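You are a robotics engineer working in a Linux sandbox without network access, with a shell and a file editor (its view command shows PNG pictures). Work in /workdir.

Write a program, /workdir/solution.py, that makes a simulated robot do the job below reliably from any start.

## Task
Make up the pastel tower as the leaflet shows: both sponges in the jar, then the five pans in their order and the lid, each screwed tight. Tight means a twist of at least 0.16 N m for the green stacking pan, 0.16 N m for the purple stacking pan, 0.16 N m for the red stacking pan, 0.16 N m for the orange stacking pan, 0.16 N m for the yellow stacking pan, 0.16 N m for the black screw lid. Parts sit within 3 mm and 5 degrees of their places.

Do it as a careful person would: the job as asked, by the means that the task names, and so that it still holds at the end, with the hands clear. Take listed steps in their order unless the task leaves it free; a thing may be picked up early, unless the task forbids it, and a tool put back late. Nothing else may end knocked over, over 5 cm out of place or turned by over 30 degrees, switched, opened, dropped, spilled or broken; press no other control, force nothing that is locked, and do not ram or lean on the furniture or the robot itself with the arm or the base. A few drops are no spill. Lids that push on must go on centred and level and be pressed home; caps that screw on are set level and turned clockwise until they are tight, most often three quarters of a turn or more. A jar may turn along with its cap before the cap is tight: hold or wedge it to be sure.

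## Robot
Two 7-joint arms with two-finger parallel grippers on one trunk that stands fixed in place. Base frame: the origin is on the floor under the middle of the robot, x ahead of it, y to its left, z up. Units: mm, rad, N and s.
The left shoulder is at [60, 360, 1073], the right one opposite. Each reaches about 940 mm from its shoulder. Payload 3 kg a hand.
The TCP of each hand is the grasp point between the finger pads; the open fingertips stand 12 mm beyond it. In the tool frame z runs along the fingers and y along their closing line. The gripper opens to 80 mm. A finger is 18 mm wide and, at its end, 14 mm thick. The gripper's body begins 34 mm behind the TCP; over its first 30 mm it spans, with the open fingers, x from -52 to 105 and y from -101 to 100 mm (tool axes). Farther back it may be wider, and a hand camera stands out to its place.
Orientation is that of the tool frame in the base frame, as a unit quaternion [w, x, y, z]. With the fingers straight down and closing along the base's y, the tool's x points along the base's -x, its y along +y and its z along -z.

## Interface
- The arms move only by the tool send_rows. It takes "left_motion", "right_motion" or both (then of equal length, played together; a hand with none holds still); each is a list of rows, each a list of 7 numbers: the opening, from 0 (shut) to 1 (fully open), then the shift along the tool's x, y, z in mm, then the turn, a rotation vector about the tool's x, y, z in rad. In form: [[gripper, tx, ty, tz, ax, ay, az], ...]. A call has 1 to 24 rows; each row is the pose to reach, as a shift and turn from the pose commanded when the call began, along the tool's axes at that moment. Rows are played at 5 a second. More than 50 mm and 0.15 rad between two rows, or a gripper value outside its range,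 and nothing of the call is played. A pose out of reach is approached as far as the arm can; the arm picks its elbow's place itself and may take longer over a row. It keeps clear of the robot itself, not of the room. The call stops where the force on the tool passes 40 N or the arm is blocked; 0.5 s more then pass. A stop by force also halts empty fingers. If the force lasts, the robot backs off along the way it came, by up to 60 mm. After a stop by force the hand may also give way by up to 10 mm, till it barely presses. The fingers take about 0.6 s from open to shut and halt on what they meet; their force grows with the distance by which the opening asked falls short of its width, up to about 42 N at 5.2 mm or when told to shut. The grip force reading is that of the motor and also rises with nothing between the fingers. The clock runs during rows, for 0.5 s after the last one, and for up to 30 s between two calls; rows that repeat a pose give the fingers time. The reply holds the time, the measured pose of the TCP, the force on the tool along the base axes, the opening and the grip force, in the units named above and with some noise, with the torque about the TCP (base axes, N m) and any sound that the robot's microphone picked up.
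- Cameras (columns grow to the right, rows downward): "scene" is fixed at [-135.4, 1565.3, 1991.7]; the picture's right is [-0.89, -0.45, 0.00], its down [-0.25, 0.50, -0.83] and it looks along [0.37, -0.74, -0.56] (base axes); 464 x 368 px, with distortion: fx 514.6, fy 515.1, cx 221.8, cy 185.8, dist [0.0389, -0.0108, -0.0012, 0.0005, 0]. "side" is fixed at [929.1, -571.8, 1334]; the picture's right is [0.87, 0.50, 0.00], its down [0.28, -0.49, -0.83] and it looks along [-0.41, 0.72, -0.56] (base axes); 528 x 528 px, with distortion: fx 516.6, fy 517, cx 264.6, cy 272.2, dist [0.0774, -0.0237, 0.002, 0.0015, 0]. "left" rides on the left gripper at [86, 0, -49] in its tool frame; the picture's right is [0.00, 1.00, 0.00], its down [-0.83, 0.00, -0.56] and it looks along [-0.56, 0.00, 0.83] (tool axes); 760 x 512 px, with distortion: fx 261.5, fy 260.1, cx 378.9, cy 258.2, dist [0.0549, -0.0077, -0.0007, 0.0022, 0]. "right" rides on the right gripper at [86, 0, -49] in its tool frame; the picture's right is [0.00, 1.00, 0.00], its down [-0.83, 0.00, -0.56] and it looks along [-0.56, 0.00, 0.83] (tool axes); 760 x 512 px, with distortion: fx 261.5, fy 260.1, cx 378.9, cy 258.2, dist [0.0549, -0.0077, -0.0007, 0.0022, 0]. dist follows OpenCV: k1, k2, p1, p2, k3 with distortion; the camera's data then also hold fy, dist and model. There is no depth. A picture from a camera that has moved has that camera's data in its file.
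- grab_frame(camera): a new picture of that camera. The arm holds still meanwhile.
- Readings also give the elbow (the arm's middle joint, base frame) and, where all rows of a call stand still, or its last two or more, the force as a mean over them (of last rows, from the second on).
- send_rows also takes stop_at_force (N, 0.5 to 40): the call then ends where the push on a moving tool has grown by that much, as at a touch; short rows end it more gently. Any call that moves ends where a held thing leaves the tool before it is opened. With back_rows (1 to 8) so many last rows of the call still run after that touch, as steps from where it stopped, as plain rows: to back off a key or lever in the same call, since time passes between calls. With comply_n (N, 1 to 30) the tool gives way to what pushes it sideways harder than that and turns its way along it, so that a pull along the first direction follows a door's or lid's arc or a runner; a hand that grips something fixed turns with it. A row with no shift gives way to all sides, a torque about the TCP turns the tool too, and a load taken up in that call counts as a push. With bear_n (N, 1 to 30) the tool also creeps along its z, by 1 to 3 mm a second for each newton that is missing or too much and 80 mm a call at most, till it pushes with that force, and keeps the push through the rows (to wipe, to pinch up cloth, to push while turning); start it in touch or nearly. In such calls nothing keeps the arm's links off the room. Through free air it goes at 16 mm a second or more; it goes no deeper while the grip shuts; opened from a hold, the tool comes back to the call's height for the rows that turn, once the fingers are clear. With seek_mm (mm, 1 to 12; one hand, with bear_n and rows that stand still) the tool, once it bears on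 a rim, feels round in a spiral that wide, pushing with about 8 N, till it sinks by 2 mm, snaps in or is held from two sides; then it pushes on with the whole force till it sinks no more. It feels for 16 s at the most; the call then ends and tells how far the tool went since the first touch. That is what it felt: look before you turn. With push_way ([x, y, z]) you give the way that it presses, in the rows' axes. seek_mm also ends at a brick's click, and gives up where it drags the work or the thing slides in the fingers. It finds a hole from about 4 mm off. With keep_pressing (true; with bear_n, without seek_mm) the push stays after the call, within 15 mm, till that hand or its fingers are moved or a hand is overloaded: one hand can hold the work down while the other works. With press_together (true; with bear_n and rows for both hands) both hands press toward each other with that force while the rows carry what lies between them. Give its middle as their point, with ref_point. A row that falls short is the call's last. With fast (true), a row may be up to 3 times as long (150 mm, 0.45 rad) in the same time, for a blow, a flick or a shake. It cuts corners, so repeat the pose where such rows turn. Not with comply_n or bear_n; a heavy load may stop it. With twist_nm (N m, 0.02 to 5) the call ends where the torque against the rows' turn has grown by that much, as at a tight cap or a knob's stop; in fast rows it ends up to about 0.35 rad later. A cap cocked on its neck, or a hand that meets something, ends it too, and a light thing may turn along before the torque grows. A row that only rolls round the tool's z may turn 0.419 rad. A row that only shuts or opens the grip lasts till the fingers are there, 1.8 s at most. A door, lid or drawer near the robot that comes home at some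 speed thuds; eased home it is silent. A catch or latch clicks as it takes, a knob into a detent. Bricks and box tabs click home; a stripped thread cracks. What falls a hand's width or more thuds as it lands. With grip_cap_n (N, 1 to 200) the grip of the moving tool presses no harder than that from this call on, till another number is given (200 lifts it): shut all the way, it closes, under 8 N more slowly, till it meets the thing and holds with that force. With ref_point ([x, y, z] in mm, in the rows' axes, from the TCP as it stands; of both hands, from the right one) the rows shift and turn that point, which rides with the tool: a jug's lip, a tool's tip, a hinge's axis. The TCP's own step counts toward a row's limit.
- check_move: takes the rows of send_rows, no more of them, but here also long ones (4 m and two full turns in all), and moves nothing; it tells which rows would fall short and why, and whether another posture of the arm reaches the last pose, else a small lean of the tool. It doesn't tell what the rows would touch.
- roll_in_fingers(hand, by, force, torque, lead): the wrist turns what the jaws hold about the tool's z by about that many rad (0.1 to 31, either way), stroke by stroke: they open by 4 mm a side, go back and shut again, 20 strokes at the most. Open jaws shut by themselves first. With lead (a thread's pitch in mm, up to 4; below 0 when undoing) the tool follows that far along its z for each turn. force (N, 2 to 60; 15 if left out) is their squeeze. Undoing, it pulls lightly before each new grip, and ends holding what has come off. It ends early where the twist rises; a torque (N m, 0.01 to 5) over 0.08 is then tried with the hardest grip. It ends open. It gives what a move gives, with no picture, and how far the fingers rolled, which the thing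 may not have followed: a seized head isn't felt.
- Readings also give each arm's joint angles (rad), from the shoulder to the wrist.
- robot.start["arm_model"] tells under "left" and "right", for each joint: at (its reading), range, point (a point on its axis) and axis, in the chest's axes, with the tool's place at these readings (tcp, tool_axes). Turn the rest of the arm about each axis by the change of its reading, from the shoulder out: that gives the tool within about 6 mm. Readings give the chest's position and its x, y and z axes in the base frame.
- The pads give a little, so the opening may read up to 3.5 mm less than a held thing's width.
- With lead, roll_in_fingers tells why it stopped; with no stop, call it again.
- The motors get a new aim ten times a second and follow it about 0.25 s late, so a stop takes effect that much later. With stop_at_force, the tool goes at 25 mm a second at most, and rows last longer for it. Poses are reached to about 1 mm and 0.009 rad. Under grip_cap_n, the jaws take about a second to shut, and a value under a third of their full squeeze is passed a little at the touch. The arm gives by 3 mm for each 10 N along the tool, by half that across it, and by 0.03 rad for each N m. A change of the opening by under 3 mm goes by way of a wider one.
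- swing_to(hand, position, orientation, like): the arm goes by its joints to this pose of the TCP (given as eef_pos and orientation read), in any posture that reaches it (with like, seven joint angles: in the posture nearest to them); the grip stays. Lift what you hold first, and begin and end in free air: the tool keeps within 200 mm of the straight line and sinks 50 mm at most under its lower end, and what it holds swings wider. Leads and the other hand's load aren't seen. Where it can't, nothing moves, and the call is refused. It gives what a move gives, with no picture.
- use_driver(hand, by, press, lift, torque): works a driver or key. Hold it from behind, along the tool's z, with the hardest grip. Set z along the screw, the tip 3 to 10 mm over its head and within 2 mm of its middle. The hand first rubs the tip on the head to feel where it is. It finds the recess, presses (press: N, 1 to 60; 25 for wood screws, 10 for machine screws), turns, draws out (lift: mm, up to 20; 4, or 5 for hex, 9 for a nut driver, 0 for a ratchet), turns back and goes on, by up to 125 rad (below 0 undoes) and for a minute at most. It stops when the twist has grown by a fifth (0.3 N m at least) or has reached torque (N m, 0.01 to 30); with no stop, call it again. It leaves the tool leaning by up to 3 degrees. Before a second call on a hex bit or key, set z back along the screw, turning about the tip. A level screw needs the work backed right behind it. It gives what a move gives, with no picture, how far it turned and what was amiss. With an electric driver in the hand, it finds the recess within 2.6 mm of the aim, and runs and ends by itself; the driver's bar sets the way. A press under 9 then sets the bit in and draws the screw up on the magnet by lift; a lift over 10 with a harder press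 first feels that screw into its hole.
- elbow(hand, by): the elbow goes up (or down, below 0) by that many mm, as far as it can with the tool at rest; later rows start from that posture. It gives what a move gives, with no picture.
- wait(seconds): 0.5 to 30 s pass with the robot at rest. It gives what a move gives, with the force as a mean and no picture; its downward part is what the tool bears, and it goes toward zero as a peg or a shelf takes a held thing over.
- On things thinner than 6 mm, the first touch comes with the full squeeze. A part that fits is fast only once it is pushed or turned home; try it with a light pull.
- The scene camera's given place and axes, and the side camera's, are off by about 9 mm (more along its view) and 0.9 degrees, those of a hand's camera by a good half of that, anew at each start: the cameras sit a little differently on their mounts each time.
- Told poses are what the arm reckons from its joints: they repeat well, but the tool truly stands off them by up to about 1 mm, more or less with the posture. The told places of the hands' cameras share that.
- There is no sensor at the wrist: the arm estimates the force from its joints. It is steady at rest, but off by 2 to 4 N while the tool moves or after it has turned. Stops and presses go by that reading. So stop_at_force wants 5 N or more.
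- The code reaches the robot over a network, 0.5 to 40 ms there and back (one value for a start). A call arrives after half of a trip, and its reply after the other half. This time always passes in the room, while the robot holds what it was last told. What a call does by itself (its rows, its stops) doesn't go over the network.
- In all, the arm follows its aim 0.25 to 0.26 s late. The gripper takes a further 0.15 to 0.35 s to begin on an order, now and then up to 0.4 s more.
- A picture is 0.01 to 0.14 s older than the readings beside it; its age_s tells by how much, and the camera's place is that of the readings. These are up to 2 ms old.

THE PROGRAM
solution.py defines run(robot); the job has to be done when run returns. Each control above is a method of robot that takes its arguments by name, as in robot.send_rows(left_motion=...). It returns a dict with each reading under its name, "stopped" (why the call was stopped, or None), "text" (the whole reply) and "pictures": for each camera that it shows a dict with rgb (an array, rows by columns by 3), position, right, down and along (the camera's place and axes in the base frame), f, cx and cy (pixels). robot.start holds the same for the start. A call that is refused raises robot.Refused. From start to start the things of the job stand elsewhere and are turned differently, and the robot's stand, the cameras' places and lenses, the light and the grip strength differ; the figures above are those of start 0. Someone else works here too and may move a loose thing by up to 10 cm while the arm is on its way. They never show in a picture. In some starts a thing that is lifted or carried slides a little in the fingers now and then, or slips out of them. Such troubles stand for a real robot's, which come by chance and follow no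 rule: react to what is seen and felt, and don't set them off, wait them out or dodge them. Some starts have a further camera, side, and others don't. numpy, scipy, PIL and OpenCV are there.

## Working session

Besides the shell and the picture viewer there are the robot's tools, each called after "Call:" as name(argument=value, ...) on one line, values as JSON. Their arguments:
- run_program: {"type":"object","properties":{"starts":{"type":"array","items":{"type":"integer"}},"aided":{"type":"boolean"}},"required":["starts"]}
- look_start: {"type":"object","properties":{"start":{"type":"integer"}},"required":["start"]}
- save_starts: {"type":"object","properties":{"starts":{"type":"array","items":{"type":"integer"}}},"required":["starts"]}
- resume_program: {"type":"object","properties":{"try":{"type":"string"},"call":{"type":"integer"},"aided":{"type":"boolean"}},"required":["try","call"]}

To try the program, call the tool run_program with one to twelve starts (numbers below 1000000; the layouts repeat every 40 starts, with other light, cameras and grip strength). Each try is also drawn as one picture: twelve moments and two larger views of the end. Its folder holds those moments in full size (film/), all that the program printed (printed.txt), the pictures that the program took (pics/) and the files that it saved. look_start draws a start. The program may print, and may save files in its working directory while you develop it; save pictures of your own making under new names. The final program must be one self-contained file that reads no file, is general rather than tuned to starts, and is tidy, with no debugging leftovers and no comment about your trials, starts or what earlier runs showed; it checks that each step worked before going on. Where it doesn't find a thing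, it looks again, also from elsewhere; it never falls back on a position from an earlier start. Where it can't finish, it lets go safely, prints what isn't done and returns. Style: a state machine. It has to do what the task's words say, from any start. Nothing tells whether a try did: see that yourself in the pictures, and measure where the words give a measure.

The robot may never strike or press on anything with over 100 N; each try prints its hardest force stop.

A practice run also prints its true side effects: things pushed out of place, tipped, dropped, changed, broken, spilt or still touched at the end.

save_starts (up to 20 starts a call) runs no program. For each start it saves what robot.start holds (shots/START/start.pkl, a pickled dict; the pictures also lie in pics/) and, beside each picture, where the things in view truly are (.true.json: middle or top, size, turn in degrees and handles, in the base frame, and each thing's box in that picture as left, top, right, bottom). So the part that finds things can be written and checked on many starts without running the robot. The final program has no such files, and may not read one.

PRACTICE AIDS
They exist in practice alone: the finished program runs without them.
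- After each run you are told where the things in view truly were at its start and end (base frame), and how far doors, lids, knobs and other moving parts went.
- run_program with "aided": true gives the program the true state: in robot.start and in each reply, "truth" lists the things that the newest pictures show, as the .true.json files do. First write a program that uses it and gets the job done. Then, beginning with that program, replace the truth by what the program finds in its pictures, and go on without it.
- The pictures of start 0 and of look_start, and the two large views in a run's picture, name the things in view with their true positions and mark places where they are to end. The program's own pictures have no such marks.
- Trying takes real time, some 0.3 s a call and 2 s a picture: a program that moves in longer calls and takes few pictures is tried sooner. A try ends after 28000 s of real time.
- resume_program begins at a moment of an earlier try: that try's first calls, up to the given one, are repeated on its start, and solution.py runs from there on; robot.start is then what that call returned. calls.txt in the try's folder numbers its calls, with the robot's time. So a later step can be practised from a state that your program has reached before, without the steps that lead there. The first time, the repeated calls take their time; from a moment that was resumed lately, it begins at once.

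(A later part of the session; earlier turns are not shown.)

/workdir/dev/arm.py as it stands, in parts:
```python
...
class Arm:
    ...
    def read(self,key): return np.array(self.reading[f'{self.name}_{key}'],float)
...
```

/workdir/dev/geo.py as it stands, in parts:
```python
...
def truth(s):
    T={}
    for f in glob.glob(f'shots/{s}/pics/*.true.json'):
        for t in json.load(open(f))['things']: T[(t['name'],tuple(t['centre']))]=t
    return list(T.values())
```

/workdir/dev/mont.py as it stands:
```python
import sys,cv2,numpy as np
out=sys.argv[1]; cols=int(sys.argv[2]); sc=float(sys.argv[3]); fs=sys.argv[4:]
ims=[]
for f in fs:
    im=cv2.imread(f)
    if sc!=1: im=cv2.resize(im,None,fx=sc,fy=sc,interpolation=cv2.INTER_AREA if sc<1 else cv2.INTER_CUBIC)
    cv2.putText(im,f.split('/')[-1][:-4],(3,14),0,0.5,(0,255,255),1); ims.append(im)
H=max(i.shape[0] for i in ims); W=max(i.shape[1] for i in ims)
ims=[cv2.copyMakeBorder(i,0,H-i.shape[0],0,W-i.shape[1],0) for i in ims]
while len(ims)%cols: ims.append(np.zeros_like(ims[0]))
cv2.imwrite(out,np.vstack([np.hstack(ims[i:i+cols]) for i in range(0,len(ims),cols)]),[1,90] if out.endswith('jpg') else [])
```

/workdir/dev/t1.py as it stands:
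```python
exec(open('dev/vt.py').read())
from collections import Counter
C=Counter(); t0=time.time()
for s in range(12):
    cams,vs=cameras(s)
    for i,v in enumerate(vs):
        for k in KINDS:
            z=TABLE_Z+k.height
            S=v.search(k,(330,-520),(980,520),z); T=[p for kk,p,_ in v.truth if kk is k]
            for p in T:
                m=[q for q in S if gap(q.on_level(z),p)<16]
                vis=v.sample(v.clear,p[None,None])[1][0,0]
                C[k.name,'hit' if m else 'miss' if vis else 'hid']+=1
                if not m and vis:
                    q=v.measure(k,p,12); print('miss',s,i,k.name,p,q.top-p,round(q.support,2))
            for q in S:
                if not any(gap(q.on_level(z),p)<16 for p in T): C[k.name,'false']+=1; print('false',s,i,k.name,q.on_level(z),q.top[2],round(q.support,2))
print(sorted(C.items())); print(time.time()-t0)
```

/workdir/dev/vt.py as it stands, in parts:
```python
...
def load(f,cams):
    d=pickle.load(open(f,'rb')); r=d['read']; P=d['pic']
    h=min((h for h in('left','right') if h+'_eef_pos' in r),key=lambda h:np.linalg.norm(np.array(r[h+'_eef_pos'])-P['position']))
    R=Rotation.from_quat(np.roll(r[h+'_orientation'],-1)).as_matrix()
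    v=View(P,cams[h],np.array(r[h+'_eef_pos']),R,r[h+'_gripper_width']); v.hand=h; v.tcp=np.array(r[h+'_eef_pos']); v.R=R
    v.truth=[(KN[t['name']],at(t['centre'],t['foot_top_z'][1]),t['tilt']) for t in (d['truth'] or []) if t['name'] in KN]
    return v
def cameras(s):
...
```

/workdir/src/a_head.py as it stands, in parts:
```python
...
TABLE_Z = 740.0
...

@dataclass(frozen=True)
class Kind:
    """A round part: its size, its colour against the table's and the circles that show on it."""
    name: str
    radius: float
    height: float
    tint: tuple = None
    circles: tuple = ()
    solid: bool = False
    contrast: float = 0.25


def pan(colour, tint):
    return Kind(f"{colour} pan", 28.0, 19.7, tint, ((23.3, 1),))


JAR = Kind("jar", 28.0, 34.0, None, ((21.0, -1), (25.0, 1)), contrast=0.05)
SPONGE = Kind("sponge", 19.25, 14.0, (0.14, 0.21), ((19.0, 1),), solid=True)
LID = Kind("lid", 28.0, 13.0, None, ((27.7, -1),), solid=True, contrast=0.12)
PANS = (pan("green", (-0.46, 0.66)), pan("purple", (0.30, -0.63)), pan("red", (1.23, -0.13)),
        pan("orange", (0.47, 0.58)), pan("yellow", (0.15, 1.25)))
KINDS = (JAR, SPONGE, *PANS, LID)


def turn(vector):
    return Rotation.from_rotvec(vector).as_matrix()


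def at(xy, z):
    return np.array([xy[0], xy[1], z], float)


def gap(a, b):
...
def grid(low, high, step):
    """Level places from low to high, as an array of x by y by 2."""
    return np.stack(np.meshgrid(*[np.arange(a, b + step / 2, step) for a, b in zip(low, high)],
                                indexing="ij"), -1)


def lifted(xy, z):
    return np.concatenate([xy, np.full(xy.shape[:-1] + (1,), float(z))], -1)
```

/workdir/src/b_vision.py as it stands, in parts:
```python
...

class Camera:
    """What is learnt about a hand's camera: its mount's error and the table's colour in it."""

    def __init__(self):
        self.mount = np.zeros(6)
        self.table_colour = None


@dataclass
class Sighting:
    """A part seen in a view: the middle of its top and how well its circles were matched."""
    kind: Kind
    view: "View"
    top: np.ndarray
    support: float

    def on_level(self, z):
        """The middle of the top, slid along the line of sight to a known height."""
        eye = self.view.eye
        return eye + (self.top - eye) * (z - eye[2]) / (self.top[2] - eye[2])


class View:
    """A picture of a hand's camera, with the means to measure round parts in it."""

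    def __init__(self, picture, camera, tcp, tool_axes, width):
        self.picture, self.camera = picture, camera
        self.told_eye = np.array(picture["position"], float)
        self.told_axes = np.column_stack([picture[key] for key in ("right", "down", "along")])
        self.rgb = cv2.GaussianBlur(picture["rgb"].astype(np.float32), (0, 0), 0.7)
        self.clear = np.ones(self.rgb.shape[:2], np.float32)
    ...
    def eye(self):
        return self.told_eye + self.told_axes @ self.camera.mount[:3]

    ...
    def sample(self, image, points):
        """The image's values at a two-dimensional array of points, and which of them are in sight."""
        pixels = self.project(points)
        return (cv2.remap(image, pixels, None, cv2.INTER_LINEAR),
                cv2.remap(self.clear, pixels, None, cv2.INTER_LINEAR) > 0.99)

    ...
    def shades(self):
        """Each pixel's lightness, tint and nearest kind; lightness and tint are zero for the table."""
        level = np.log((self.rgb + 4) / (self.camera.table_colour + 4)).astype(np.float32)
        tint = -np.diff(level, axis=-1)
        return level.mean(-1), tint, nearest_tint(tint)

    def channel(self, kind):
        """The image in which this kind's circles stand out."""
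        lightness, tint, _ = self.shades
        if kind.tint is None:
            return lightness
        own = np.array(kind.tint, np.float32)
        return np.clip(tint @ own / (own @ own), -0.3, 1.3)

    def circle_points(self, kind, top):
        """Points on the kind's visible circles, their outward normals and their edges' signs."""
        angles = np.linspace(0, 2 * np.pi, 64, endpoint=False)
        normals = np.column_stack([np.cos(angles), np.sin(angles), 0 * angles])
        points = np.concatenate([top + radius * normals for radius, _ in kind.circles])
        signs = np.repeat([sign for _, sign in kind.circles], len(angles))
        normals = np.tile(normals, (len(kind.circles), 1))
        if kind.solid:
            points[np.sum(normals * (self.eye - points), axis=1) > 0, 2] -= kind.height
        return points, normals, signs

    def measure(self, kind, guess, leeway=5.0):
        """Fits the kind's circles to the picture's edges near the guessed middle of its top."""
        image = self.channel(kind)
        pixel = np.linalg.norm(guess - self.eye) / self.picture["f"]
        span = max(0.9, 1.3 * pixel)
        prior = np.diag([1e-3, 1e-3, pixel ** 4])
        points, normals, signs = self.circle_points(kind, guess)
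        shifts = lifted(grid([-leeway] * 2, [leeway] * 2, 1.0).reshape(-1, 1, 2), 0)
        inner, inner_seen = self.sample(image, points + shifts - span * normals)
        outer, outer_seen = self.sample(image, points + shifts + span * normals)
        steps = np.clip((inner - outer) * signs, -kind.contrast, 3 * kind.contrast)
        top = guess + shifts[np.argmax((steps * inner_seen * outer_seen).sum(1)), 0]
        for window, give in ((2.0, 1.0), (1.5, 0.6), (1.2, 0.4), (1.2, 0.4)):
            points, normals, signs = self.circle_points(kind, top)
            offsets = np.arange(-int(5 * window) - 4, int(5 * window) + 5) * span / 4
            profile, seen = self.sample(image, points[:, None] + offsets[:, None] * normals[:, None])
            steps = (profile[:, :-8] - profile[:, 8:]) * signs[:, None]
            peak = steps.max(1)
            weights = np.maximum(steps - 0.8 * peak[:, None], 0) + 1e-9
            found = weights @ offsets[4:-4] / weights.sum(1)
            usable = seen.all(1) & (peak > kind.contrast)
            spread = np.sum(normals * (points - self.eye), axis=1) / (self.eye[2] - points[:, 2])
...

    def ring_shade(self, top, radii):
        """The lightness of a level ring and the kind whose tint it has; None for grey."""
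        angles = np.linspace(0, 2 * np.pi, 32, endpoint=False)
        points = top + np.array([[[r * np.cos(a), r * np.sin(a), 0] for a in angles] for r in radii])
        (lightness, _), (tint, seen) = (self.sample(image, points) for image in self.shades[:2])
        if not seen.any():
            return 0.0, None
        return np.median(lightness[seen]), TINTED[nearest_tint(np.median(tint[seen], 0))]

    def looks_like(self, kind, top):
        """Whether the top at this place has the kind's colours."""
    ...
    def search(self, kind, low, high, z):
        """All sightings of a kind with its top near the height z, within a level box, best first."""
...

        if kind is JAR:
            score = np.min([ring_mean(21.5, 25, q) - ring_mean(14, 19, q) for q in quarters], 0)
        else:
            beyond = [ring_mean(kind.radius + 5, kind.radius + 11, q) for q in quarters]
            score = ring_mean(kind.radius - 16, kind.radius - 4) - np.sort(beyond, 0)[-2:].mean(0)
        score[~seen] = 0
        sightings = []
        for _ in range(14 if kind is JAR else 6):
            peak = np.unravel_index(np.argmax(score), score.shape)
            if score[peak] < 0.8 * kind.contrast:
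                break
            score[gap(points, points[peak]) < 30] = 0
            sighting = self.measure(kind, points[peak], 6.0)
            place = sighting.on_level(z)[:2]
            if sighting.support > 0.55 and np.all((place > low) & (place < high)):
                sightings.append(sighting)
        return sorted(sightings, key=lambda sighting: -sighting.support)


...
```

```bash
cd /workdir; python - <<'E'
s=open('src/a_head.py').read()
a=s.index('@dataclass(frozen=True)\nclass Kind'); b=s.index('PANS = (')
s=s[:a]+'''@dataclass(frozen=True)
class Circle:
    """A round edge: its sign is 1 where the picture's channel is higher inside it than outside.

    The outline of a wall lies lower under the part's top on the camera's side than beyond.
    """
    radius: float
    sign: int = 1
    near_drop: float = 0.0
    far_drop: float = 0.0


@dataclass(frozen=True)
class Kind:
    """A round part: its size, its colour against the table's, and its edges from near and afar."""
    name: str
    radius: float
    height: float
    tint: tuple
    contrast: float
    circles: tuple
    distant_circles: tuple = ()


def pan(colour, tint):
    return Kind(f"{colour} pan", 28.0, 19.7, tint, 0.25, (Circle(23.3),), (Circle(27.5, 1, 13.0, 5.0),))


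JAR = Kind("jar", 28.0, 34.0, None, 0.05, (Circle(21.0, -1), Circle(25.0)))
SPONGE = Kind("sponge", 19.25, 14.0, (0.14, 0.21), 0.25, (Circle(19.0, 1, 14.0),))
LID = Kind("lid", 28.0, 13.0, None, 0.12, (Circle(27.7, -1, 13.0),))
'''+s[b:]
open('src/a_head.py','w').write(s)
s=open('src/b_vision.py').read()
a=s.index('    def circle_points('); b=s.index('    def measure(')
s=s[:a]+'''    def circle_points(self, circles, top):
        """Points on a part's circles, their outward normals and their edges' signs."""
        angles = np.linspace(0, 2 * np.pi, 64, endpoint=False)
        normals = np.column_stack([np.cos(angles), np.sin(angles), 0 * angles])
        rings = []
        for circle in circles:
            ring = top + circle.radius * normals
            near = np.sum(normals * (self.eye - ring), axis=1) > 0
            ring[:, 2] -= np.where(near, circle.near_drop, circle.far_drop)
            rings.append(ring)
        signs = np.repeat([circle.sign for circle in circles], len(angles))
        return np.concatenate(rings), np.tile(normals, (len(circles), 1)), signs

'''+s[b:]
s=s.replace("self.circle_points(kind, ","self.circle_points(circles, ")
s=s.replace("        span = max(0.9, 1.3 * pixel)\n","        circles = kind.distant_circles if kind.distant_circles and pixel > 0.9 else kind.circles\n        span = max(0.9, 1.3 * pixel)\n")
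s=s.replace("sighting.support > 0.55","sighting.support > 0.65")
open('src/b_vision.py','w').write(s)
E
timeout 550 python dev/t1.py | tail -60
```

```text
miss 8 0 yellow pan [672. 148. 759.] [-12.45   1.5   -0.08] 0.55
miss 8 1 green pan [608.  52. 759.] [-2.22 -2.04 -0.02] 0.38
miss 8 1 red pan [573. -46. 759.] [-5.8  -3.07 -0.11] 0.62
miss 8 1 yellow pan [672. 148. 759.] [-11.12  -2.37  -0.01] 0.3
miss 8 2 green pan [608.  52. 759.] [-11.41   4.65  -0.07] 0.39
miss 8 2 purple pan [438. -10. 759.] [-2.68  1.74 -0.05] 0.41
miss 8 2 red pan [573. -46. 759.] [-12.39   1.94  -0.04] 0.42
miss 8 2 orange pan [508.  97. 759.] [-9.39 -2.24 -0.12] 0.59
miss 8 2 yellow pan [672. 148. 759.] [-8.56  1.5  -0.06] 0.48
miss 8 3 green pan [608.  52. 759.] [-6.56 -1.53 -0.05] 0.59
miss 8 3 purple pan [438. -10. 759.] [-3.77 -3.07 -0.07] 0.56
miss 8 3 red pan [573. -46. 759.] [-9.26 -1.03 -0.03] 0.44
miss 8 4 green pan [608.  52. 759.] [-7.35 -3.47 -0.05] 0.42
miss 8 4 purple pan [438. -10. 759.] [-2.75 -2.73 -0.11] 0.61
miss 8 4 red pan [573. -46. 759.] [-0.52 -4.04 -0.01] 0.3
miss 8 5 green pan [608.  52. 759.] [-8.65  0.87 -0.03] 0.34
miss 8 5 purple pan [438. -10. 759.] [ 4.23 -1.34 -0.02] 0.25
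miss 8 5 red pan [573. -46. 759.] [-5.8  -2.7  -0.02] 0.27
miss 8 5 orange pan [508.  97. 759.] [-5.79 -4.16 -0.08] 0.42
miss 8 5 yellow pan [672. 148. 759.] [-8.51 -1.23 -0.06] 0.44
miss 9 1 yellow pan [723. 183. 759.] [-7.12 -4.54 -0.03] 0.38
miss 9 2 orange pan [528.  42. 759.] [-4.71  7.84 -0.07] 0.47
miss 9 3 purple pan [ 593. -368.  759.] [-2.27 -6.12 -0.07] 0.5
miss 9 3 red pan [ 586. -253.  759.] [-5.54 -2.37 -0.02] 0.34
false 9 4 sponge [915.18  67.76 754.  ] 754.0251450097355 0.68
miss 9 4 green pan [ 842. -338.  759.] [-5.6  -3.75 -0.08] 0.66
miss 9 4 red pan [ 586. -253.  759.] [-7.9  -0.27 -0.01] 0.3
false 9 5 sponge [958.63  63.02 754.  ] 754.0071771521187 0.69
miss 9 5 red pan [ 586. -253.  759.] [ 1.63 -6.18 -0.09] 0.62
miss 9 5 orange pan [528.  42. 759.] [ -0.88 -10.74  -0.13] 0.44
miss 10 0 red pan [430.  37. 759.] [-6.07 12.29 -0.03] 0.45
miss 10 0 orange pan [540. 194. 759.] [-5.04 14.26 -0.05] 0.33
miss 10 1 red pan [430.  37. 759.] [-5.66  6.69 -0.11] 0.62
miss 10 1 orange pan [540. 194. 759.] [-4.81  2.06 -0.01] 0.31
miss 10 1 yellow pan [711.  78. 759.] [-12.1    8.    -0.01] 0.3
miss 10 2 purple pan [ 509. -113.  759.] [-1.31 11.77 -0.05] 0.42
miss 10 2 red pan [430.  37. 759.] [ 6.91  7.82 -0.02] 0.27
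miss 10 2 yellow pan [711.  78. 759.] [ 1.7  10.12 -0.02] 0.49
miss 10 3 green pan [ 639. -335.  759.] [-13.45   6.85  -0.03] 0.42
miss 10 3 purple pan [ 509. -113.  759.] [-11.17  -5.46  -0.05] 0.44
miss 10 4 green pan [ 639. -335.  759.] [-8.42 11.47 -0.04] 0.42
miss 10 4 purple pan [ 509. -113.  759.] [-12.68   0.92  -0.03] 0.36
miss 10 4 lid [ 600. -190.  753.] [-10.4    5.82   0.28] 1.0
false 10 4 lid [ 804.62 -138.81  753.  ] 753.0034376851954 0.69
miss 10 5 purple pan [ 509. -113.  759.] [-7.52  0.08 -0.03] 0.33
miss 10 5 red pan [430.  37. 759.] [-7.92 -9.99 -0.03] 0.38
miss 10 5 yellow pan [711.  78. 759.] [-14.57  -8.9   -0.06] 0.41
miss 11 1 purple pan [667. 139. 759.] [ 1.25 -0.03 -0.07] 0.5
miss 11 2 yellow pan [615. -46. 759.] [-1.68 -3.34 -0.15] 0.59
miss 11 3 red pan [ 618. -215.  759.] [-12.09  -1.75  -0.01] 0.27
miss 11 3 yellow pan [615. -46. 759.] [-11.73  -6.55  -0.03] 0.42
miss 11 4 green pan [722. -62. 759.] [-12.97  -0.91  -0.01] 0.28
miss 11 4 red pan [ 618. -215.  759.] [-13.27   2.29  -0.01] 0.27
miss 11 4 yellow pan [615. -46. 759.] [-10.57  -6.88  -0.01] 0.27
miss 11 5 green pan [722. -62. 759.] [10.97 -5.84 -0.01] 0.42
miss 11 5 purple pan [667. 139. 759.] [-7.97 -8.51 -0.07] 0.45
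miss 11 5 red pan [ 618. -215.  759.] [-7.82 -4.53 -0.04] 0.41
miss 11 5 yellow pan [615. -46. 759.] [-9.21 -6.06 -0.02] 0.25
[(('green pan', 'hid'), 17), (('green pan', 'hit'), 25), (('green pan', 'miss'), 30), (('jar', 'hid'), 10), (('jar', 'hit'), 57), (('jar', 'miss'), 5), (('lid', 'false'), 1), (('lid', 'hid'), 13), (('lid', 'hit'), 55), (('lid', 'miss'), 4), (('orange pan', 'false'), 3), (('orange pan', 'hid'), 11), (('orange pan', 'hit'), 39), (('orange pan', 'miss'), 22), (('purple pan', 'false'), 2), (('purple pan', 'hid'), 6), (('purple pan', 'hit'), 29), (('purple pan', 'miss'), 37), (('red pan', 'false'), 1), (('red pan', 'hid'), 5), (('red pan', 'hit'), 24), (('red pan', 'miss'), 43), (('sponge', 'false'), 10), (('sponge', 'hid'), 14), (('sponge', 'hit'), 127), (('sponge', 'miss'), 3), (('yellow pan', 'false'), 1), (('yellow pan', 'hid'), 9), (('yellow pan', 'hit'), 28), (('yellow pan', 'miss'), 35)]
91.89516735076904
```

```bash
cd /workdir; cat > dev/t2.py <<'E'
exec(open('dev/vt.py').read())
rows=[]
for s,i in((8,2),(8,5),(11,4),(11,1),(10,5)):
    cams,vs=cameras(s); v=vs[i]; ims=[]
    for k,p,_ in v.truth:
        if k not in PANS: continue
        pts=lifted(grid(p[:2]-45,p[:2]+45,0.6),p[2])
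        a,_=v.sample(v.rgb,pts); c,_=v.sample(v.channel(k),pts)
        ims+=[a[:150,:150,::-1],np.repeat(np.clip(c*200+40,0,255)[:150,:150,None],3,2)]
    while len(ims)<10: ims.append(ims[0]*0)
    rows.append(np.hstack(ims))
cv2.imwrite('v/a.png',np.vstack(rows))
E
python dev/t2.py
```

```text
[ WARN:0@0.798] global loadsave.cpp:1063 imwrite_ Unsupported depth image for selected encoder is fallbacked to CV_8U.
```

View /workdir/v/a.png

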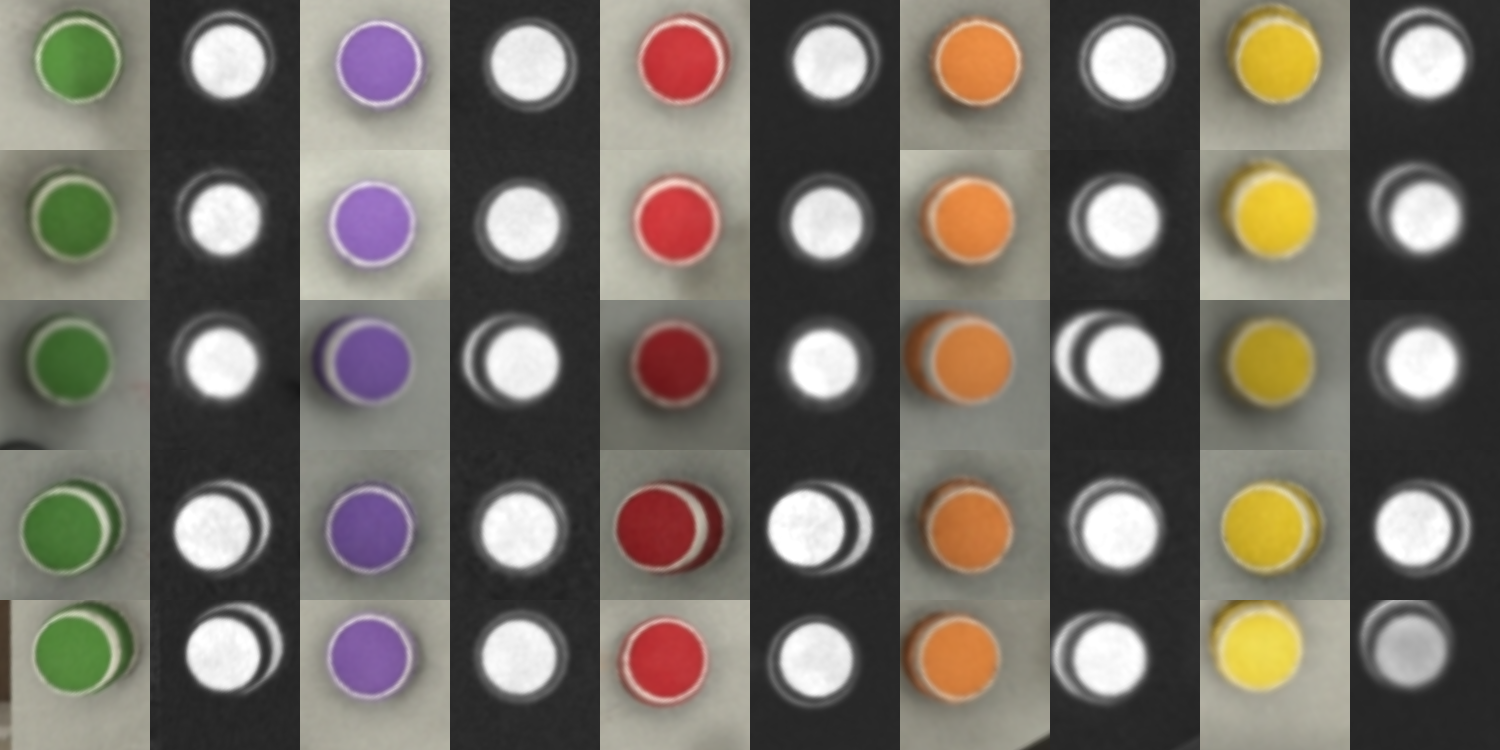

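```bash
cd /workdir; python - <<'E'
s=open('src/a_head.py').read()
a=s.index('@dataclass(frozen=True)\nclass Circle'); b=s.index('PANS = (')
s=s[:a]+'''@dataclass(frozen=True)
class Circle:
    """A round edge on a part's top; sign is 1 where the picture is stronger inside it than outside.

    Where the edge is the outline of a wall, it lies lower by drop on the camera's side.
    """
    radius: float
    sign: int = 1
    drop: float = 0.0


@dataclass(frozen=True)
class Kind:
    """A round part: its size, its tint against the table's, its edges and their least contrast."""
    name: str
    radius: float
    height: float
    tint: tuple
    circles: tuple
    contrast: float


def pan(colour, tint):
    return Kind(f"{colour} pan", 28.0, 19.7, tint, (Circle(23.3),), 0.12)


JAR = Kind("jar", 28.0, 34.0, None, (Circle(21.0, -1), Circle(25.0)), 0.05)
SPONGE = Kind("sponge", 19.25, 14.0, (0.14, 0.21), (Circle(19.0, 1, 14.0),), 0.2)
LID = Kind("lid", 28.0, 13.0, None, (Circle(27.7, -1, 13.0),), 0.12)
'''+s[b:]
open('src/a_head.py','w').write(s)
s=open('src/b_vision.py').read()
a=s.index('@dataclass\nclass Sighting'); b=s.index('class View')
s=s[:a]+'''@dataclass
class Sighting:
    """A part seen in a view: the middle of its top at the assumed height, by how much its radius
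    seemed too large there, and the share of its edges that were found."""
    kind: Kind
    view: "View"
    top: np.ndarray
    swell: float
    support: float

    @property
    def seeming_z(self):
        """The height at which the top would have its true size."""
        share = self.swell / (self.kind.circles[0].radius + self.swell)
        return self.top[2] + (self.view.eye[2] - self.top[2]) * share


'''+s[b:]
a=s.index('    def channel('); b=s.index('    def ring_shade(')
s=s[:a]+'''    def channel(self, kind):
        """The image in which this kind's edges stand out."""
        lightness, tint, _ = self.shades
        if kind.tint is None:
            return lightness
        if kind is SPONGE:
            return tint @ np.float32(kind.tint) / np.float32(np.dot(kind.tint, kind.tint))
        colour = np.exp(-np.cumsum([0, *kind.tint]))
        colour = (colour - colour.mean()) / colour.max()
        return self.rgb @ np.float32(colour / (colour @ colour) / self.camera.table_colour)

    def edge_points(self, kind, top, swell):
        """Points on a part's circles, their outward normals and their edges' signs."""
        angles = np.linspace(0, 2 * np.pi, 64, endpoint=False)
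        normals = np.column_stack([np.cos(angles), np.sin(angles), 0 * angles])
        rings = []
        for circle in kind.circles:
            ring = top + (circle.radius + swell) * normals
            ring[np.sum(normals * (self.eye - ring), axis=1) > 0, 2] -= circle.drop
            rings.append(ring)
        signs = np.repeat([circle.sign for circle in kind.circles], len(angles))
        return np.concatenate(rings), np.tile(normals, (len(rings), 1)), signs

    def measure(self, kind, guess, leeway=5.0):
        """Fits the kind's circles to the picture's edges near the guessed middle of its top."""
        image = self.channel(kind)
        pixel = np.linalg.norm(guess - self.eye) / self.picture["f"]
        span = max(0.9, 1.3 * pixel)
        points, normals, signs = self.edge_points(kind, guess, 0.0)
        shifts = lifted(grid([-leeway] * 2, [leeway] * 2, 1.0).reshape(-1, 1, 2), 0)
        inner, inner_seen = self.sample(image, points + shifts - span * normals)
        outer, outer_seen = self.sample(image, points + shifts + span * normals)
        steps = np.clip((inner - outer) * signs, -kind.contrast, 4 * kind.contrast)
        top, swell = guess + shifts[np.argmax((steps * inner_seen * outer_seen).sum(1)), 0], 0.0
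        design = np.column_stack([normals[:, :2], np.ones(len(normals))])
        for window, give in ((10, 1.0), (7, 0.6), (5, 0.4), (5, 0.4)):
            points = self.edge_points(kind, top, swell)[0]
            offsets = np.arange(-window - 4, window + 5) * span / 4
            profile, seen = self.sample(image, points[:, None] + offsets[:, None] * normals[:, None])
            steps = (profile[:, :-8] - profile[:, 8:]) * signs[:, None]
            peak = steps.max(1)
            weights = np.maximum(steps - 0.8 * peak[:, None], 0) + 1e-9
            found = weights @ offsets[4:-4] / weights.sum(1)
            usable = seen.all(1) & (peak > kind.contrast)
            change, tolerance = np.zeros(3), max(give, 0.6 * pixel)
            for _ in range(5):
                weight = usable / (1 + ((found - design @ change) / tolerance) ** 2) ** 2
                change = np.linalg.solve(design.T * weight @ design + 0.05 * np.eye(3),
                                         design.T * weight @ found)
            top, swell = top + at(change, 0), swell + change[2]
        agreeing = usable & (np.abs(found - design @ change) < 1.5 * tolerance)
        support = agreeing.sum() / max(seen.all(1).sum(), 0.7 * len(points))
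        plausible = abs(swell) < 2.5 and self.looks_like(kind, top)
        return Sighting(kind, self, top, swell, support if plausible else 0.0)

'''+s[b:]
s=s.replace('''            place = sighting.on_level(z)[:2]
            if sighting.support > 0.65 and np.all((place > low) & (place < high)):''','''            place = sighting.top[:2]
            if sighting.support > 0.65 and np.all((place > low) & (place < high)):''')
s=s.replace("if score[peak] < 0.8 * kind.contrast:","if score[peak] < (0.03 if kind is JAR else 0.1):")
open('src/b_vision.py','w').write(s)
s=open('dev/t1.py').read()
s=s.replace("q.on_level(z)","q.top").replace("q.top[2],round","round(q.swell,1),round").replace("<16","<20").replace("q.top-p,round","q.top-p,round(q.swell,1),round")
open('dev/t1.py','w').write(s)
E
timeout 550 python dev/t1.py | tail -60
```

```text
miss 0 3 purple pan [647.  72. 759.] [15.07 15.52  0.  ] 0.5 0.87
false 0 3 purple pan [661.7   86.97 759.7 ] 0.5 0.87
false 0 3 purple pan [661.71  86.97 759.7 ] 0.5 0.87
miss 0 3 orange pan [668. 272. 759.] [10.35  9.74  0.  ] 6.7 0.0
false 0 3 orange pan [684.69 296.58 759.7 ] 0.6 1.0
miss 0 3 yellow pan [571. 201. 759.] [8.25 8.64 0.  ] 6.4 0.0
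false 0 3 yellow pan [582.53 221.95 759.7 ] 0.6 1.0
miss 0 5 sponge [772. 138. 754.] [19.03 11.16  0.  ] 0.6 0.98
false 0 5 sponge [791.03 149.15 754.  ] 0.6 0.98
miss 1 0 jar [ 679. -218.  774.] [ -2.24 -11.62   0.  ] 1.0 0.62
miss 1 4 lid [ 576. -124.  753.] [ 2.74 -1.5   0.  ] 1.4 1.0
miss 2 2 jar [ 653. -169.  774.] [-1.7  -9.01  0.  ] 0.6 0.61
miss 2 4 jar [ 653. -169.  774.] [ 4.4  -3.03  0.  ] 0.4 0.53
miss 3 0 jar [ 603. -162.  774.] [7.17 1.94 0.  ] -0.9 0.53
miss 3 4 jar [ 603. -162.  774.] [-3.59  1.73  0.  ] -0.6 0.5
miss 4 0 jar [704. 274. 774.] [-0.74  5.49  0.  ] -0.7 0.59
miss 4 0 lid [ 725. -164.  753.] [-0.33 14.79  0.  ] -3.0 0.0
miss 4 1 jar [704. 274. 774.] [-1.81  4.64  0.  ] -0.5 0.65
miss 4 3 jar [704. 274. 774.] [ 2.49 -2.71  0.  ] 0.7 0.64
miss 5 2 jar [484.  68. 774.] [1.42 0.7  0.  ] -0.3 0.5
miss 5 4 lid [611. -48. 753.] [-3.24 -6.33  0.  ] 0.8 1.0
false 6 0 sponge [965.39 144.89 754.  ] -1.9 0.69
miss 6 1 jar [762. -81. 774.] [-6.69  0.19  0.  ] -0.6 0.51
miss 6 2 jar [762. -81. 774.] [-5.42  4.04  0.  ] -1.2 0.5
false 7 2 sponge [939.92 -89.58 754.  ] -1.3 0.75
false 8 0 sponge [948.74 265.52 754.  ] -1.6 0.69
miss 9 4 jar [ 654. -158.  774.] [-4.79 -5.49  0.  ] -0.4 0.5
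miss 10 0 jar [ 690. -133.  774.] [-4.26 12.68  0.  ] 0.2 0.48
false 10 1 yellow pan [541.89 470.93 759.7 ] -2.1 0.81
miss 10 2 jar [ 690. -133.  774.] [ 3.51 10.75  0.  ] 0.3 0.57
miss 10 4 lid [ 600. -190.  753.] [-10.49   5.94   0.  ] 1.0 1.0
miss 11 1 jar [563. 152. 774.] [ 2.05 -2.77  0.  ] 0.1 0.52
miss 11 5 jar [563. 152. 774.] [-2.82 -9.43  0.  ] -0.0 0.58
[(('green pan', 'hid'), 16), (('green pan', 'hit'), 56), (('jar', 'hid'), 10), (('jar', 'hit'), 46), (('jar', 'miss'), 16), (('lid', 'hid'), 12), (('lid', 'hit'), 56), (('lid', 'miss'), 4), (('orange pan', 'false'), 1), (('orange pan', 'hid'), 11), (('orange pan', 'hit'), 60), (('orange pan', 'miss'), 1), (('purple pan', 'false'), 2), (('purple pan', 'hid'), 5), (('purple pan', 'hit'), 66), (('purple pan', 'miss'), 1), (('red pan', 'hid'), 5), (('red pan', 'hit'), 67), (('sponge', 'false'), 4), (('sponge', 'hid'), 15), (('sponge', 'hit'), 128), (('sponge', 'miss'), 1), (('yellow pan', 'false'), 2), (('yellow pan', 'hid'), 9), (('yellow pan', 'hit'), 62), (('yellow pan', 'miss'), 1)]
94.3405110836029
```

```bash
cd /workdir; python - <<'E'
s=open('src/b_vision.py').read()
s=s.replace("def edge_points(self, kind, top, swell):","def edge_points(self, kind, top, swells):")
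s=s.replace("        for circle in kind.circles:\n            ring = top + (circle.radius + swell)","        for circle, swell in zip(kind.circles, swells):\n            ring = top + (circle.radius + swell)")
s=s.replace("        points, normals, signs = self.edge_points(kind, guess, 0.0)\n","        swells = np.zeros(len(kind.circles))\n        points, normals, signs = self.edge_points(kind, guess, swells)\n")
s=s.replace("        top, swell = guess + shifts[np.argmax((steps * inner_seen * outer_seen).sum(1)), 0], 0.0\n        design = np.column_stack([normals[:, :2], np.ones(len(normals))])",
"        top = guess + shifts[np.argmax((steps * inner_seen * outer_seen).sum(1)), 0]\n        design = np.column_stack([normals[:, :2], np.repeat(np.eye(len(swells)), 64, axis=0)])")
s=s.replace("self.edge_points(kind, top, swell)[0]","self.edge_points(kind, top, swells)[0]")
s=s.replace("np.zeros(3), max(give","np.zeros(design.shape[1]), max(give").replace("0.05 * np.eye(3)","0.05 * np.eye(len(change))")
s=s.replace("top, swell = top + at(change, 0), swell + change[2]","top, swells = top + at(change, 0), swells + change[2:]")
s=s.replace("abs(swell) < 2.5 and","np.abs(swells).max() < 2.5 and").replace("Sighting(kind, self, top, swell, support","Sighting(kind, self, top, swells.mean(), support")
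s=s.replace("range(14 if kind is JAR else 6)","range(12 if kind.tint is None else 5)")
s=s.replace('''class Camera:
    """What is learnt about a hand's camera: its mount's error and the table's colour in it."""

    def __init__(self):
        self.mount = np.zeros(6)
        self.table_colour = None
''','''class Camera:
    """What is learnt about a hand's camera: its mount's error and the table's colour in it."""

    def __init__(self):
        self.mount = np.zeros(6)
        self.table_colour = None
        self.tracks = []

    def calibrate(self, groups):
        """Sets the mount so that the sightings of each group, all of one resting part, agree."""
        for group in (group for group in groups if len(group) > 1):
            self.tracks.append((np.array([s.view.told_eye for s in group]),
                                np.array([s.view.told_axes for s in group]),
                                np.array([(s.top - s.view.eye) @ s.view.axes for s in group]),
                                group[0].top[2]))

        def misfit(mount):
            errors = [mount / [5.0, 5.0, 5.0, 0.012, 0.012, 0.012]]
            for eyes, axes, sights, z in self.tracks:
                eyes = eyes + axes @ mount[:3]
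                rays = np.einsum("nij,nj->ni", axes, sights @ turn(mount[3:]).T)
                places = (eyes + rays * ((z - eyes[:, 2]) / rays[:, 2])[:, None])[:, :2]
                doubt = 0.1 + (np.linalg.norm(sights, axis=1, keepdims=True) / 350) ** 2
                middle = np.sum(places / doubt ** 2, 0) / np.sum(1 / doubt ** 2)
                errors.append(((places - middle) / doubt).ravel())
            return np.concatenate(errors)

        self.mount = least_squares(misfit, self.mount, loss="soft_l1", x_scale=[1] * 3 + [0.003] * 3).x
''')
open('src/b_vision.py','w').write(s)
E
cat > dev/t3.py <<'E'
exec(open('dev/vt.py').read())
import os
def groups(vs,leeway):
    G={}
    for v in vs:
        for k,p,tilt in v.truth:
            if abs(p[2]-TABLE_Z-k.height)>1.5: continue
            z=TABLE_Z+k.height
            q=v.search(k,p[:2]-leeway,p[:2]+leeway,z)
            if q and q[0].support>0.8 and v.sample(v.clear,q[0].top[None,None])[1][0,0]: G.setdefault((k.name,tuple(p)),[]).append(q[0])
    return list(G.values())
ST={}
for s in map(int,sys.argv[1:]):
    cams,vs=cameras(s)
    for h in cams:
        cams[h].calibrate(groups([v for v in vs if v.hand==h],32)); m1=cams[h].mount.copy()
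        cal=[load(f,cams) for f in glob.glob(f'runs/012_start{s}/cal*.pkl')]; tags={os.path.basename(f)[5:] for f in glob.glob(f'runs/012_start{s}/cal*.pkl')}
        cal+=[load(f'runs/012_start{s}/{n}_{t}',cams) for t in tags for n in('high','hover')]
        cal=[v for v in cal if v.hand==h]
        G=groups(cal,10); cams[h].calibrate(G); m2=cams[h].mount
        print(s,h,m1[:3],np.degrees(m1[3:]),'|',len(cal),m2[:3],np.degrees(m2[3:]))
        for f in sorted(glob.glob(f'runs/012_start{s}/[hg]*.pkl')):
            v=load(f,cams); n=os.path.basename(f).split('_')[0]
            if v.hand!=h: continue
            for k,p,tilt in v.truth:
                if gap(p,v.tcp)>5: continue
                z=TABLE_Z+k.height if n!='held' else v.tcp[2]-754+TABLE_Z+k.height-{JAR:8,SPONGE:4}.get(k,0)
                if abs(z-p[2])>3: continue
                q=v.measure(k,at(p,z)); e=v.R.T@(q.top-(p if n in('high','hover') else v.tcp))
                ST.setdefault((k.name.split()[-1],n),[]).append([*e[:2],q.swell,q.support])
                if q.support<0.7: print('   low',f,q.support,q.swell)
for k,v in sorted(ST.items()):
    v=np.array(v); ok=v[:,3]>0.5; print(k,len(v),ok.sum(),v[ok].mean(0),v[ok].std(0))
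E
timeout 570 python dev/t3.py 0 1 2 3 4 5 6 7 8 9 10 11
```

```text
0 left [ 1.4  -0.08  1.82] [-0.07  0.13  0.31] | 0 [ 1.4  -0.08  1.82] [-0.07  0.13  0.31]
0 right [-0.55 -2.64 15.24] [ 0.59 -0.03 -0.26] | 8 [-2.08 -4.33 17.22] [ 0.45  0.04 -0.3 ]
   low runs/012_start0/grip_0_sponge.pkl 0.36830357142857145 1.1554865496418323
   low runs/012_start0/held_0_sponge.pkl 0.0 1.2251825051234564
1 left [4.15 1.44 2.35] [ 0.15  0.28 -0.14] | 4 [4.36 2.85 1.93] [ 0.3   0.27 -0.19]
1 right [ 2.14 -1.45  3.55] [ 0.16 -0.23 -0.07] | 4 [ 2.22 -3.92  5.35] [-0.05 -0.18 -0.12]
2 left [ 4.93 -0.53 -0.96] [0.37 0.11 0.16] | 0 [ 4.93 -0.53 -0.96] [0.37 0.11 0.16]
   low runs/012_start2/high_8_round.pkl 0.640625 0.23021920789184297
   low runs/012_start2/hover_8_round.pkl 0.65625 -0.42470058286594187
2 right [ 2.32 -0.93  7.4 ] [ 0.46 -0.14 -0.15] | 8 [ 2.35 -2.49  8.44] [ 0.44 -0.11 -0.22]
3 left [0.91 0.01 0.37] [ 0.34 -0.14  0.53] | 0 [0.91 0.01 0.37] [ 0.34 -0.14  0.53]
3 right [-1.24  2.61 -6.46] [-0.26  0.24 -0.37] | 8 [-2.78  3.53 -8.18] [-0.17  0.42 -0.43]
4 left [-0.8  -2.7  -7.52] [-0.05 -0.49  0.21] | 0 [-0.8  -2.7  -7.52] [-0.05 -0.49  0.21]
4 right [-0.8   0.15 -6.39] [ 0.25 -0.12 -0.23] | 4 [-2.37  2.1  -6.68] [ 0.41 -0.05 -0.13]
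5 left [-1.35  1.2   0.31] [ 0.42  0.04 -0.4 ] | 0 [-1.35  1.2   0.31] [ 0.42  0.04 -0.4 ]
5 right [ 4.51  0.68 -2.61] [-0.03  0.09 -0.1 ] | 4 [ 4.91  2.11 -3.46] [ 0.11  0.08 -0.09]
6 left [-1.86  2.08  1.05] [-0.21  0.11 -0.4 ] | 4 [-2.76  3.27  0.48] [-0.1   0.22 -0.35]
6 right [-2.76 -1.75 -8.24] [-0.08 -0.15 -0.12] | 4 [-2.66 -2.13 -8.6 ] [-0.17 -0.1  -0.12]
   low runs/012_start6/grip_2_sponge.pkl 0.0 0.5539301316923775
   low runs/012_start6/held_2_sponge.pkl 0.0 0.5451939522941824
7 left [-2.44 -0.34  2.21] [ 0.48 -0.01  0.18] | 0 [-2.44 -0.34  2.21] [ 0.48 -0.01  0.18]
7 right [0.69 2.72 3.41] [-0.46  0.5  -0.18] | 8 [-1.24  2.44  3.82] [-0.42  0.75 -0.18]
   low runs/012_start7/grip_4_sponge.pkl 0.6473214285714286 0.6495415246870929
   low runs/012_start7/held_4_sponge.pkl 0.6584821428571429 0.5611527299620725
8 left [ 3.23  3.57 -1.38] [-0.57 -0.18 -0.1 ] | 4 [ 2.96  2.43 -1.42] [-0.68 -0.16 -0.08]
   low runs/012_start8/grip_8_sponge.pkl 0.5691964285714286 0.9282701637449038
   low runs/012_start8/held_8_sponge.pkl 0.5803571428571429 1.5174320256708524
8 right [ 0.37  0.11 -2.68] [-0.13  0.04  0.49] | 4 [-0.51  0.62 -3.27] [-0.05  0.06  0.59]
9 left [-2.46  1.36  0.81] [-0.3   0.15  0.01] | 0 [-2.46  1.36  0.81] [-0.3   0.15  0.01]
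9 right [ 4.14  1.45 -2.18] [-0.12  0.2   0.3 ] | 8 [ 4.69  1.95 -1.99] [-0.01 -0.02  0.34]
10 left [-7.2   1.    1.81] [-0.27 -0.41  0.12] | 4 [-8.93  0.82  0.45] [-0.16 -0.16  0.2 ]
10 right [-0.74  6.39 -2.72] [-0.73  0.01 -0.17] | 4 [-0.93  7.84 -3.25] [-0.58  0.05 -0.13]
   low runs/012_start10/grip_3_sponge.pkl 0.0 0.02366574487382525
   low runs/012_start10/held_3_sponge.pkl 0.0 0.40304445018177654
11 left [-0.64 -1.79  2.05] [-0.15  0.4  -0.02] | 4 [-0.8  -5.65  3.5 ] [-0.43  0.38  0.04]
   low runs/012_start11/grip_7_sponge.pkl 0.6739130434782609 -0.8151012582289143
11 right [ 3.69  1.82 -1.37] [-0.43 -0.01  0.1 ] | 4 [ 4.43  2.71 -2.16] [-0.37 -0.21  0.06]
('jar', 'grip') 19 16 [ 0.88 -0.19  0.26  0.85] [1.08 0.53 0.33 0.11]
('jar', 'held') 6 3 [ 0.9  -0.11  0.58  0.65] [2.07 0.56 0.75 0.05]
('jar', 'high') 16 16 [-0.08  0.19  0.23  0.92] [0.41 0.41 0.07 0.03]
('jar', 'hover') 15 15 [-0.07  0.24  0.22  0.89] [0.43 0.43 0.1  0.05]
('lid', 'grip') 5 5 [-0.14  0.16 -0.37  0.94] [0.58 0.35 0.21 0.02]
('lid', 'held') 5 5 [ 0.2   0.13 -0.65  0.96] [0.63 0.25 0.3  0.04]
('lid', 'high') 5 5 [ 0.4   0.32 -0.26  0.91] [0.43 0.55 0.1  0.05]
('lid', 'hover') 5 5 [ 0.29  0.38 -0.39  0.94] [0.36 0.47 0.13 0.03]
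('pan', 'grip') 49 49 [ 0.6  -0.19 -0.59  0.99] [1.42 0.84 0.27 0.01]
('pan', 'held') 29 29 [ 0.38  0.09 -0.68  0.98] [1.68 0.59 0.38 0.02]
('pan', 'high') 54 54 [ 0.12  0.02 -0.43  1.  ] [0.69 0.67 0.14 0.  ]
('pan', 'hover') 53 53 [ 0.11  0.04 -0.43  1.  ] [0.81 0.66 0.15 0.  ]
('sponge', 'grip') 13 13 [-0.56 -0.04 -0.59  0.9 ] [1.05 0.51 0.21 0.03]
('sponge', 'held') 13 13 [-0.78 -0.05 -1.05  0.82] [1.59 0.56 0.27 0.05]
('sponge', 'high') 13 13 [-0.12  0.15  0.14  0.84] [0.53 0.55 0.16 0.1 ]
('sponge', 'hover') 12 12 [ 0.05  0.1  -0.28  0.83] [0.63 0.56 0.12 0.09]
```

```bash
cd /workdir; sed -i 's/Circle(23.3)/Circle(22.9)/; s/Circle(27.7, -1/Circle(27.4, -1/; s/Circle(21.0, -1), Circle(25.0)/Circle(21.2, -1), Circle(25.2)/; s/Circle(19.0, 1/Circle(18.9, 1/' src/a_head.py
sed -i 's|mount / \[5.0, 5.0, 5.0, 0.012, 0.012, 0.012\]|mount / [5.0, 5.0, 10.0, 0.012, 0.012, 0.012]|; s|doubt = 0.1 + (np.linalg.norm(sights, axis=1, keepdims=True) / 350) \*\* 2|doubt = 0.1 + (np.linalg.norm(sights, axis=1, keepdims=True) / 500) ** 2|' src/b_vision.py
cat >> dev/vt.py <<'E'
def groups(vs,leeway):
    G={}
    for v in vs:
        for k,p,tilt in v.truth:
            if abs(p[2]-TABLE_Z-k.height)>1.5: continue
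            z=TABLE_Z+k.height
            q=v.search(k,p[:2]-leeway,p[:2]+leeway,z)
            if q and q[0].support>0.8 and v.sample(v.clear,q[0].top[None,None])[1][0,0]: G.setdefault((k.name,tuple(p)),[]).append(q[0])
    return list(G.values())
E
cat > dev/t4.py <<'E'
exec(open('dev/vt.py').read())
ims=[]
for s in range(12):
    cams,vs=cameras(s)
    for h in cams: cams[h].calibrate(groups([v for v in vs if v.hand==h],32))
    xy=grid([300,-560],[1060,620],4); out=[]
    for z in(741,):
        L=[];A=[]
        for v in vs:
            l,seen=v.sample(v.shades[0],lifted(xy,z)); t,_=v.sample(v.shades[1],lifted(xy,z))
            L.append(np.where(seen,l,np.nan)); A.append(np.where(seen[...,None],t,np.nan))
        L=np.nan_to_num(np.nanmedian(L,0)); A=np.nan_to_num(np.nanmedian(A,0))
        a=cv2.applyColorMap(np.clip(128+L*250,0,255).astype(np.uint8),cv2.COLORMAP_JET)[::-1,::-1]
        b=cv2.applyColorMap(np.clip(np.linalg.norm(A,axis=-1)*1500,0,255).astype(np.uint8),cv2.COLORMAP_JET)[::-1,::-1]
        ims.append(np.hstack([a,b]))
cv2.imwrite('v/a.png',np.vstack([np.hstack(ims[i:i+3]) for i in range(0,12,3)]))
E
python dev/t4.py 2>&1 | grep -v -i "warn\|nanmed"
```

```text
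(no output)
```

View /workdir/v/a.png

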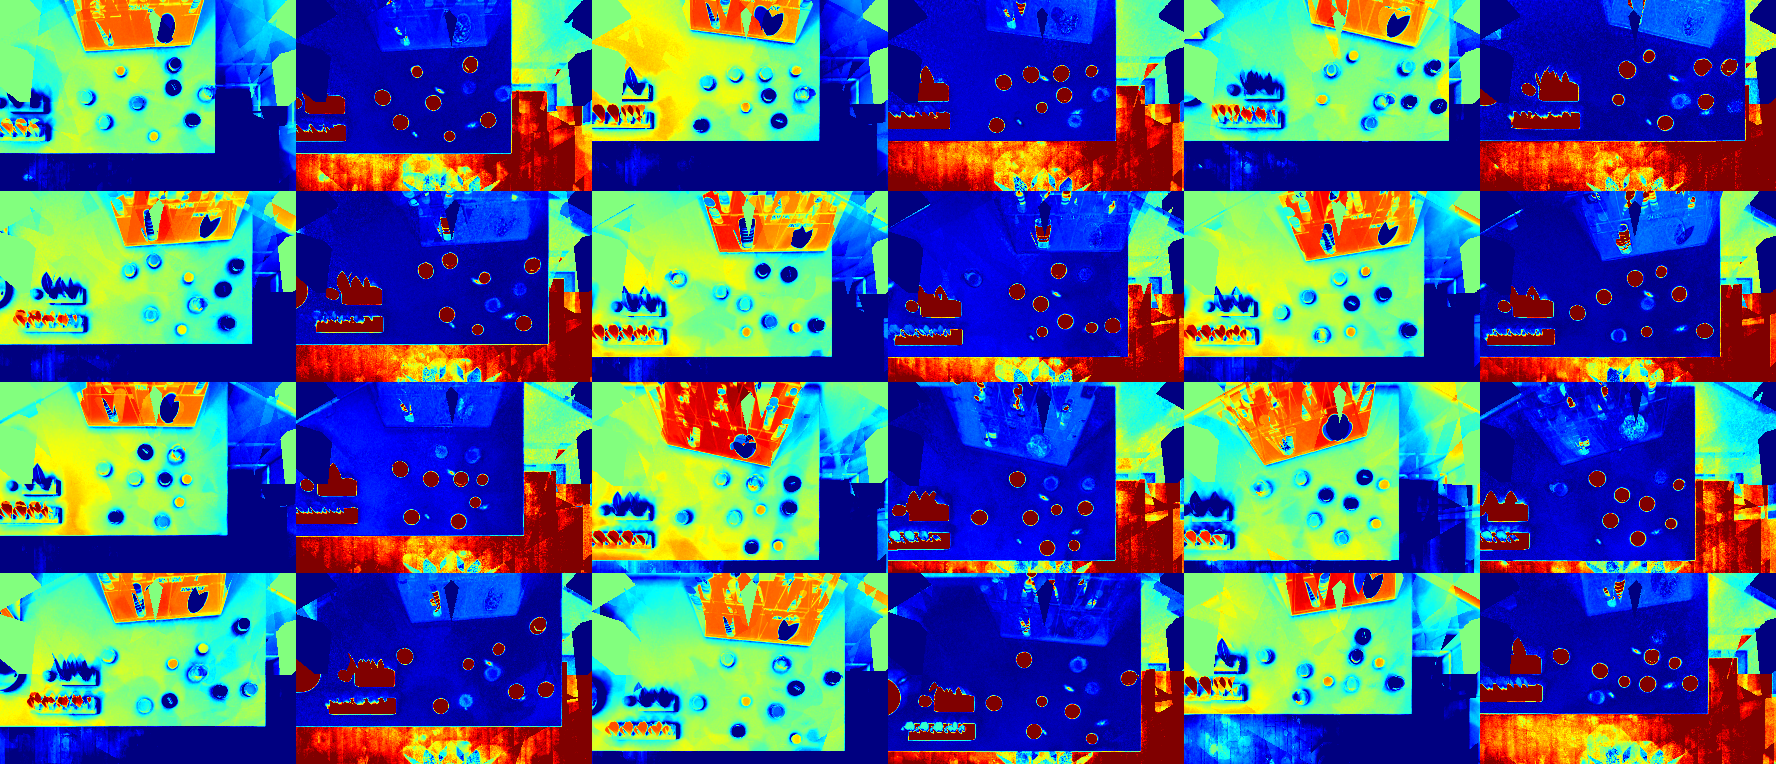

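```bash
cd /workdir; python - <<'E'
import sys; sys.path.insert(0,'dev')
from geo import *
L=[]
for s in range(40):
    T=[t for t in truth(s) if any(w in t['name'] for w in('stacking','sponge','screw lid'))]
    for t in T:
        c=t['centre']; d=np.hypot(c[0]-60,abs(c[1])-360)
        if d>785: L.append((int(d),s,t['name'][:8],c[:2]))
print(sorted(L)[::-1])
E
python dev/mont.py v/a.png 3 1 runs/014_start11/film/00_0s.png runs/014_start11/film/02_50s.png runs/014_start11/film/06_166s.png runs/014_start11/film/07_210s.png runs/014_start11/film/09_324s.png runs/014_start11/film/10_406s.png
```

```text
[(873, 27, 'yellow s', [860.0, 10.0]), (842, 14, 'round ti', [824.0, 5.0]), (832, 2, 'round ti', [832.0, -49.0]), (829, 26, 'yellow s', [815.0, -17.0]), (821, 12, 'orange s', [837.0, 93.0]), (807, 27, 'black sc', [817.0, -80.0]), (803, 22, 'black sc', [838.0, -158.0]), (800, 22, 'yellow s', [807.0, 72.0]), (799, 3, 'purple s', [776.0, 5.0]), (795, 21, 'orange s', [783.0, -29.0]), (792, 11, 'black sc', [805.0, -90.0]), (791, 0, 'green st', [797.0, -71.0]), (789, 20, 'sponge j', [849.0, -322.0]), (787, 20, 'red stac', [776.0, 31.0]), (787, 6, 'black sc', [779.0, 39.0]), (786, 2, 'yellow s', [775.0, 33.0]), (785, 20, 'round ti', [801.0, -100.0])]
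```

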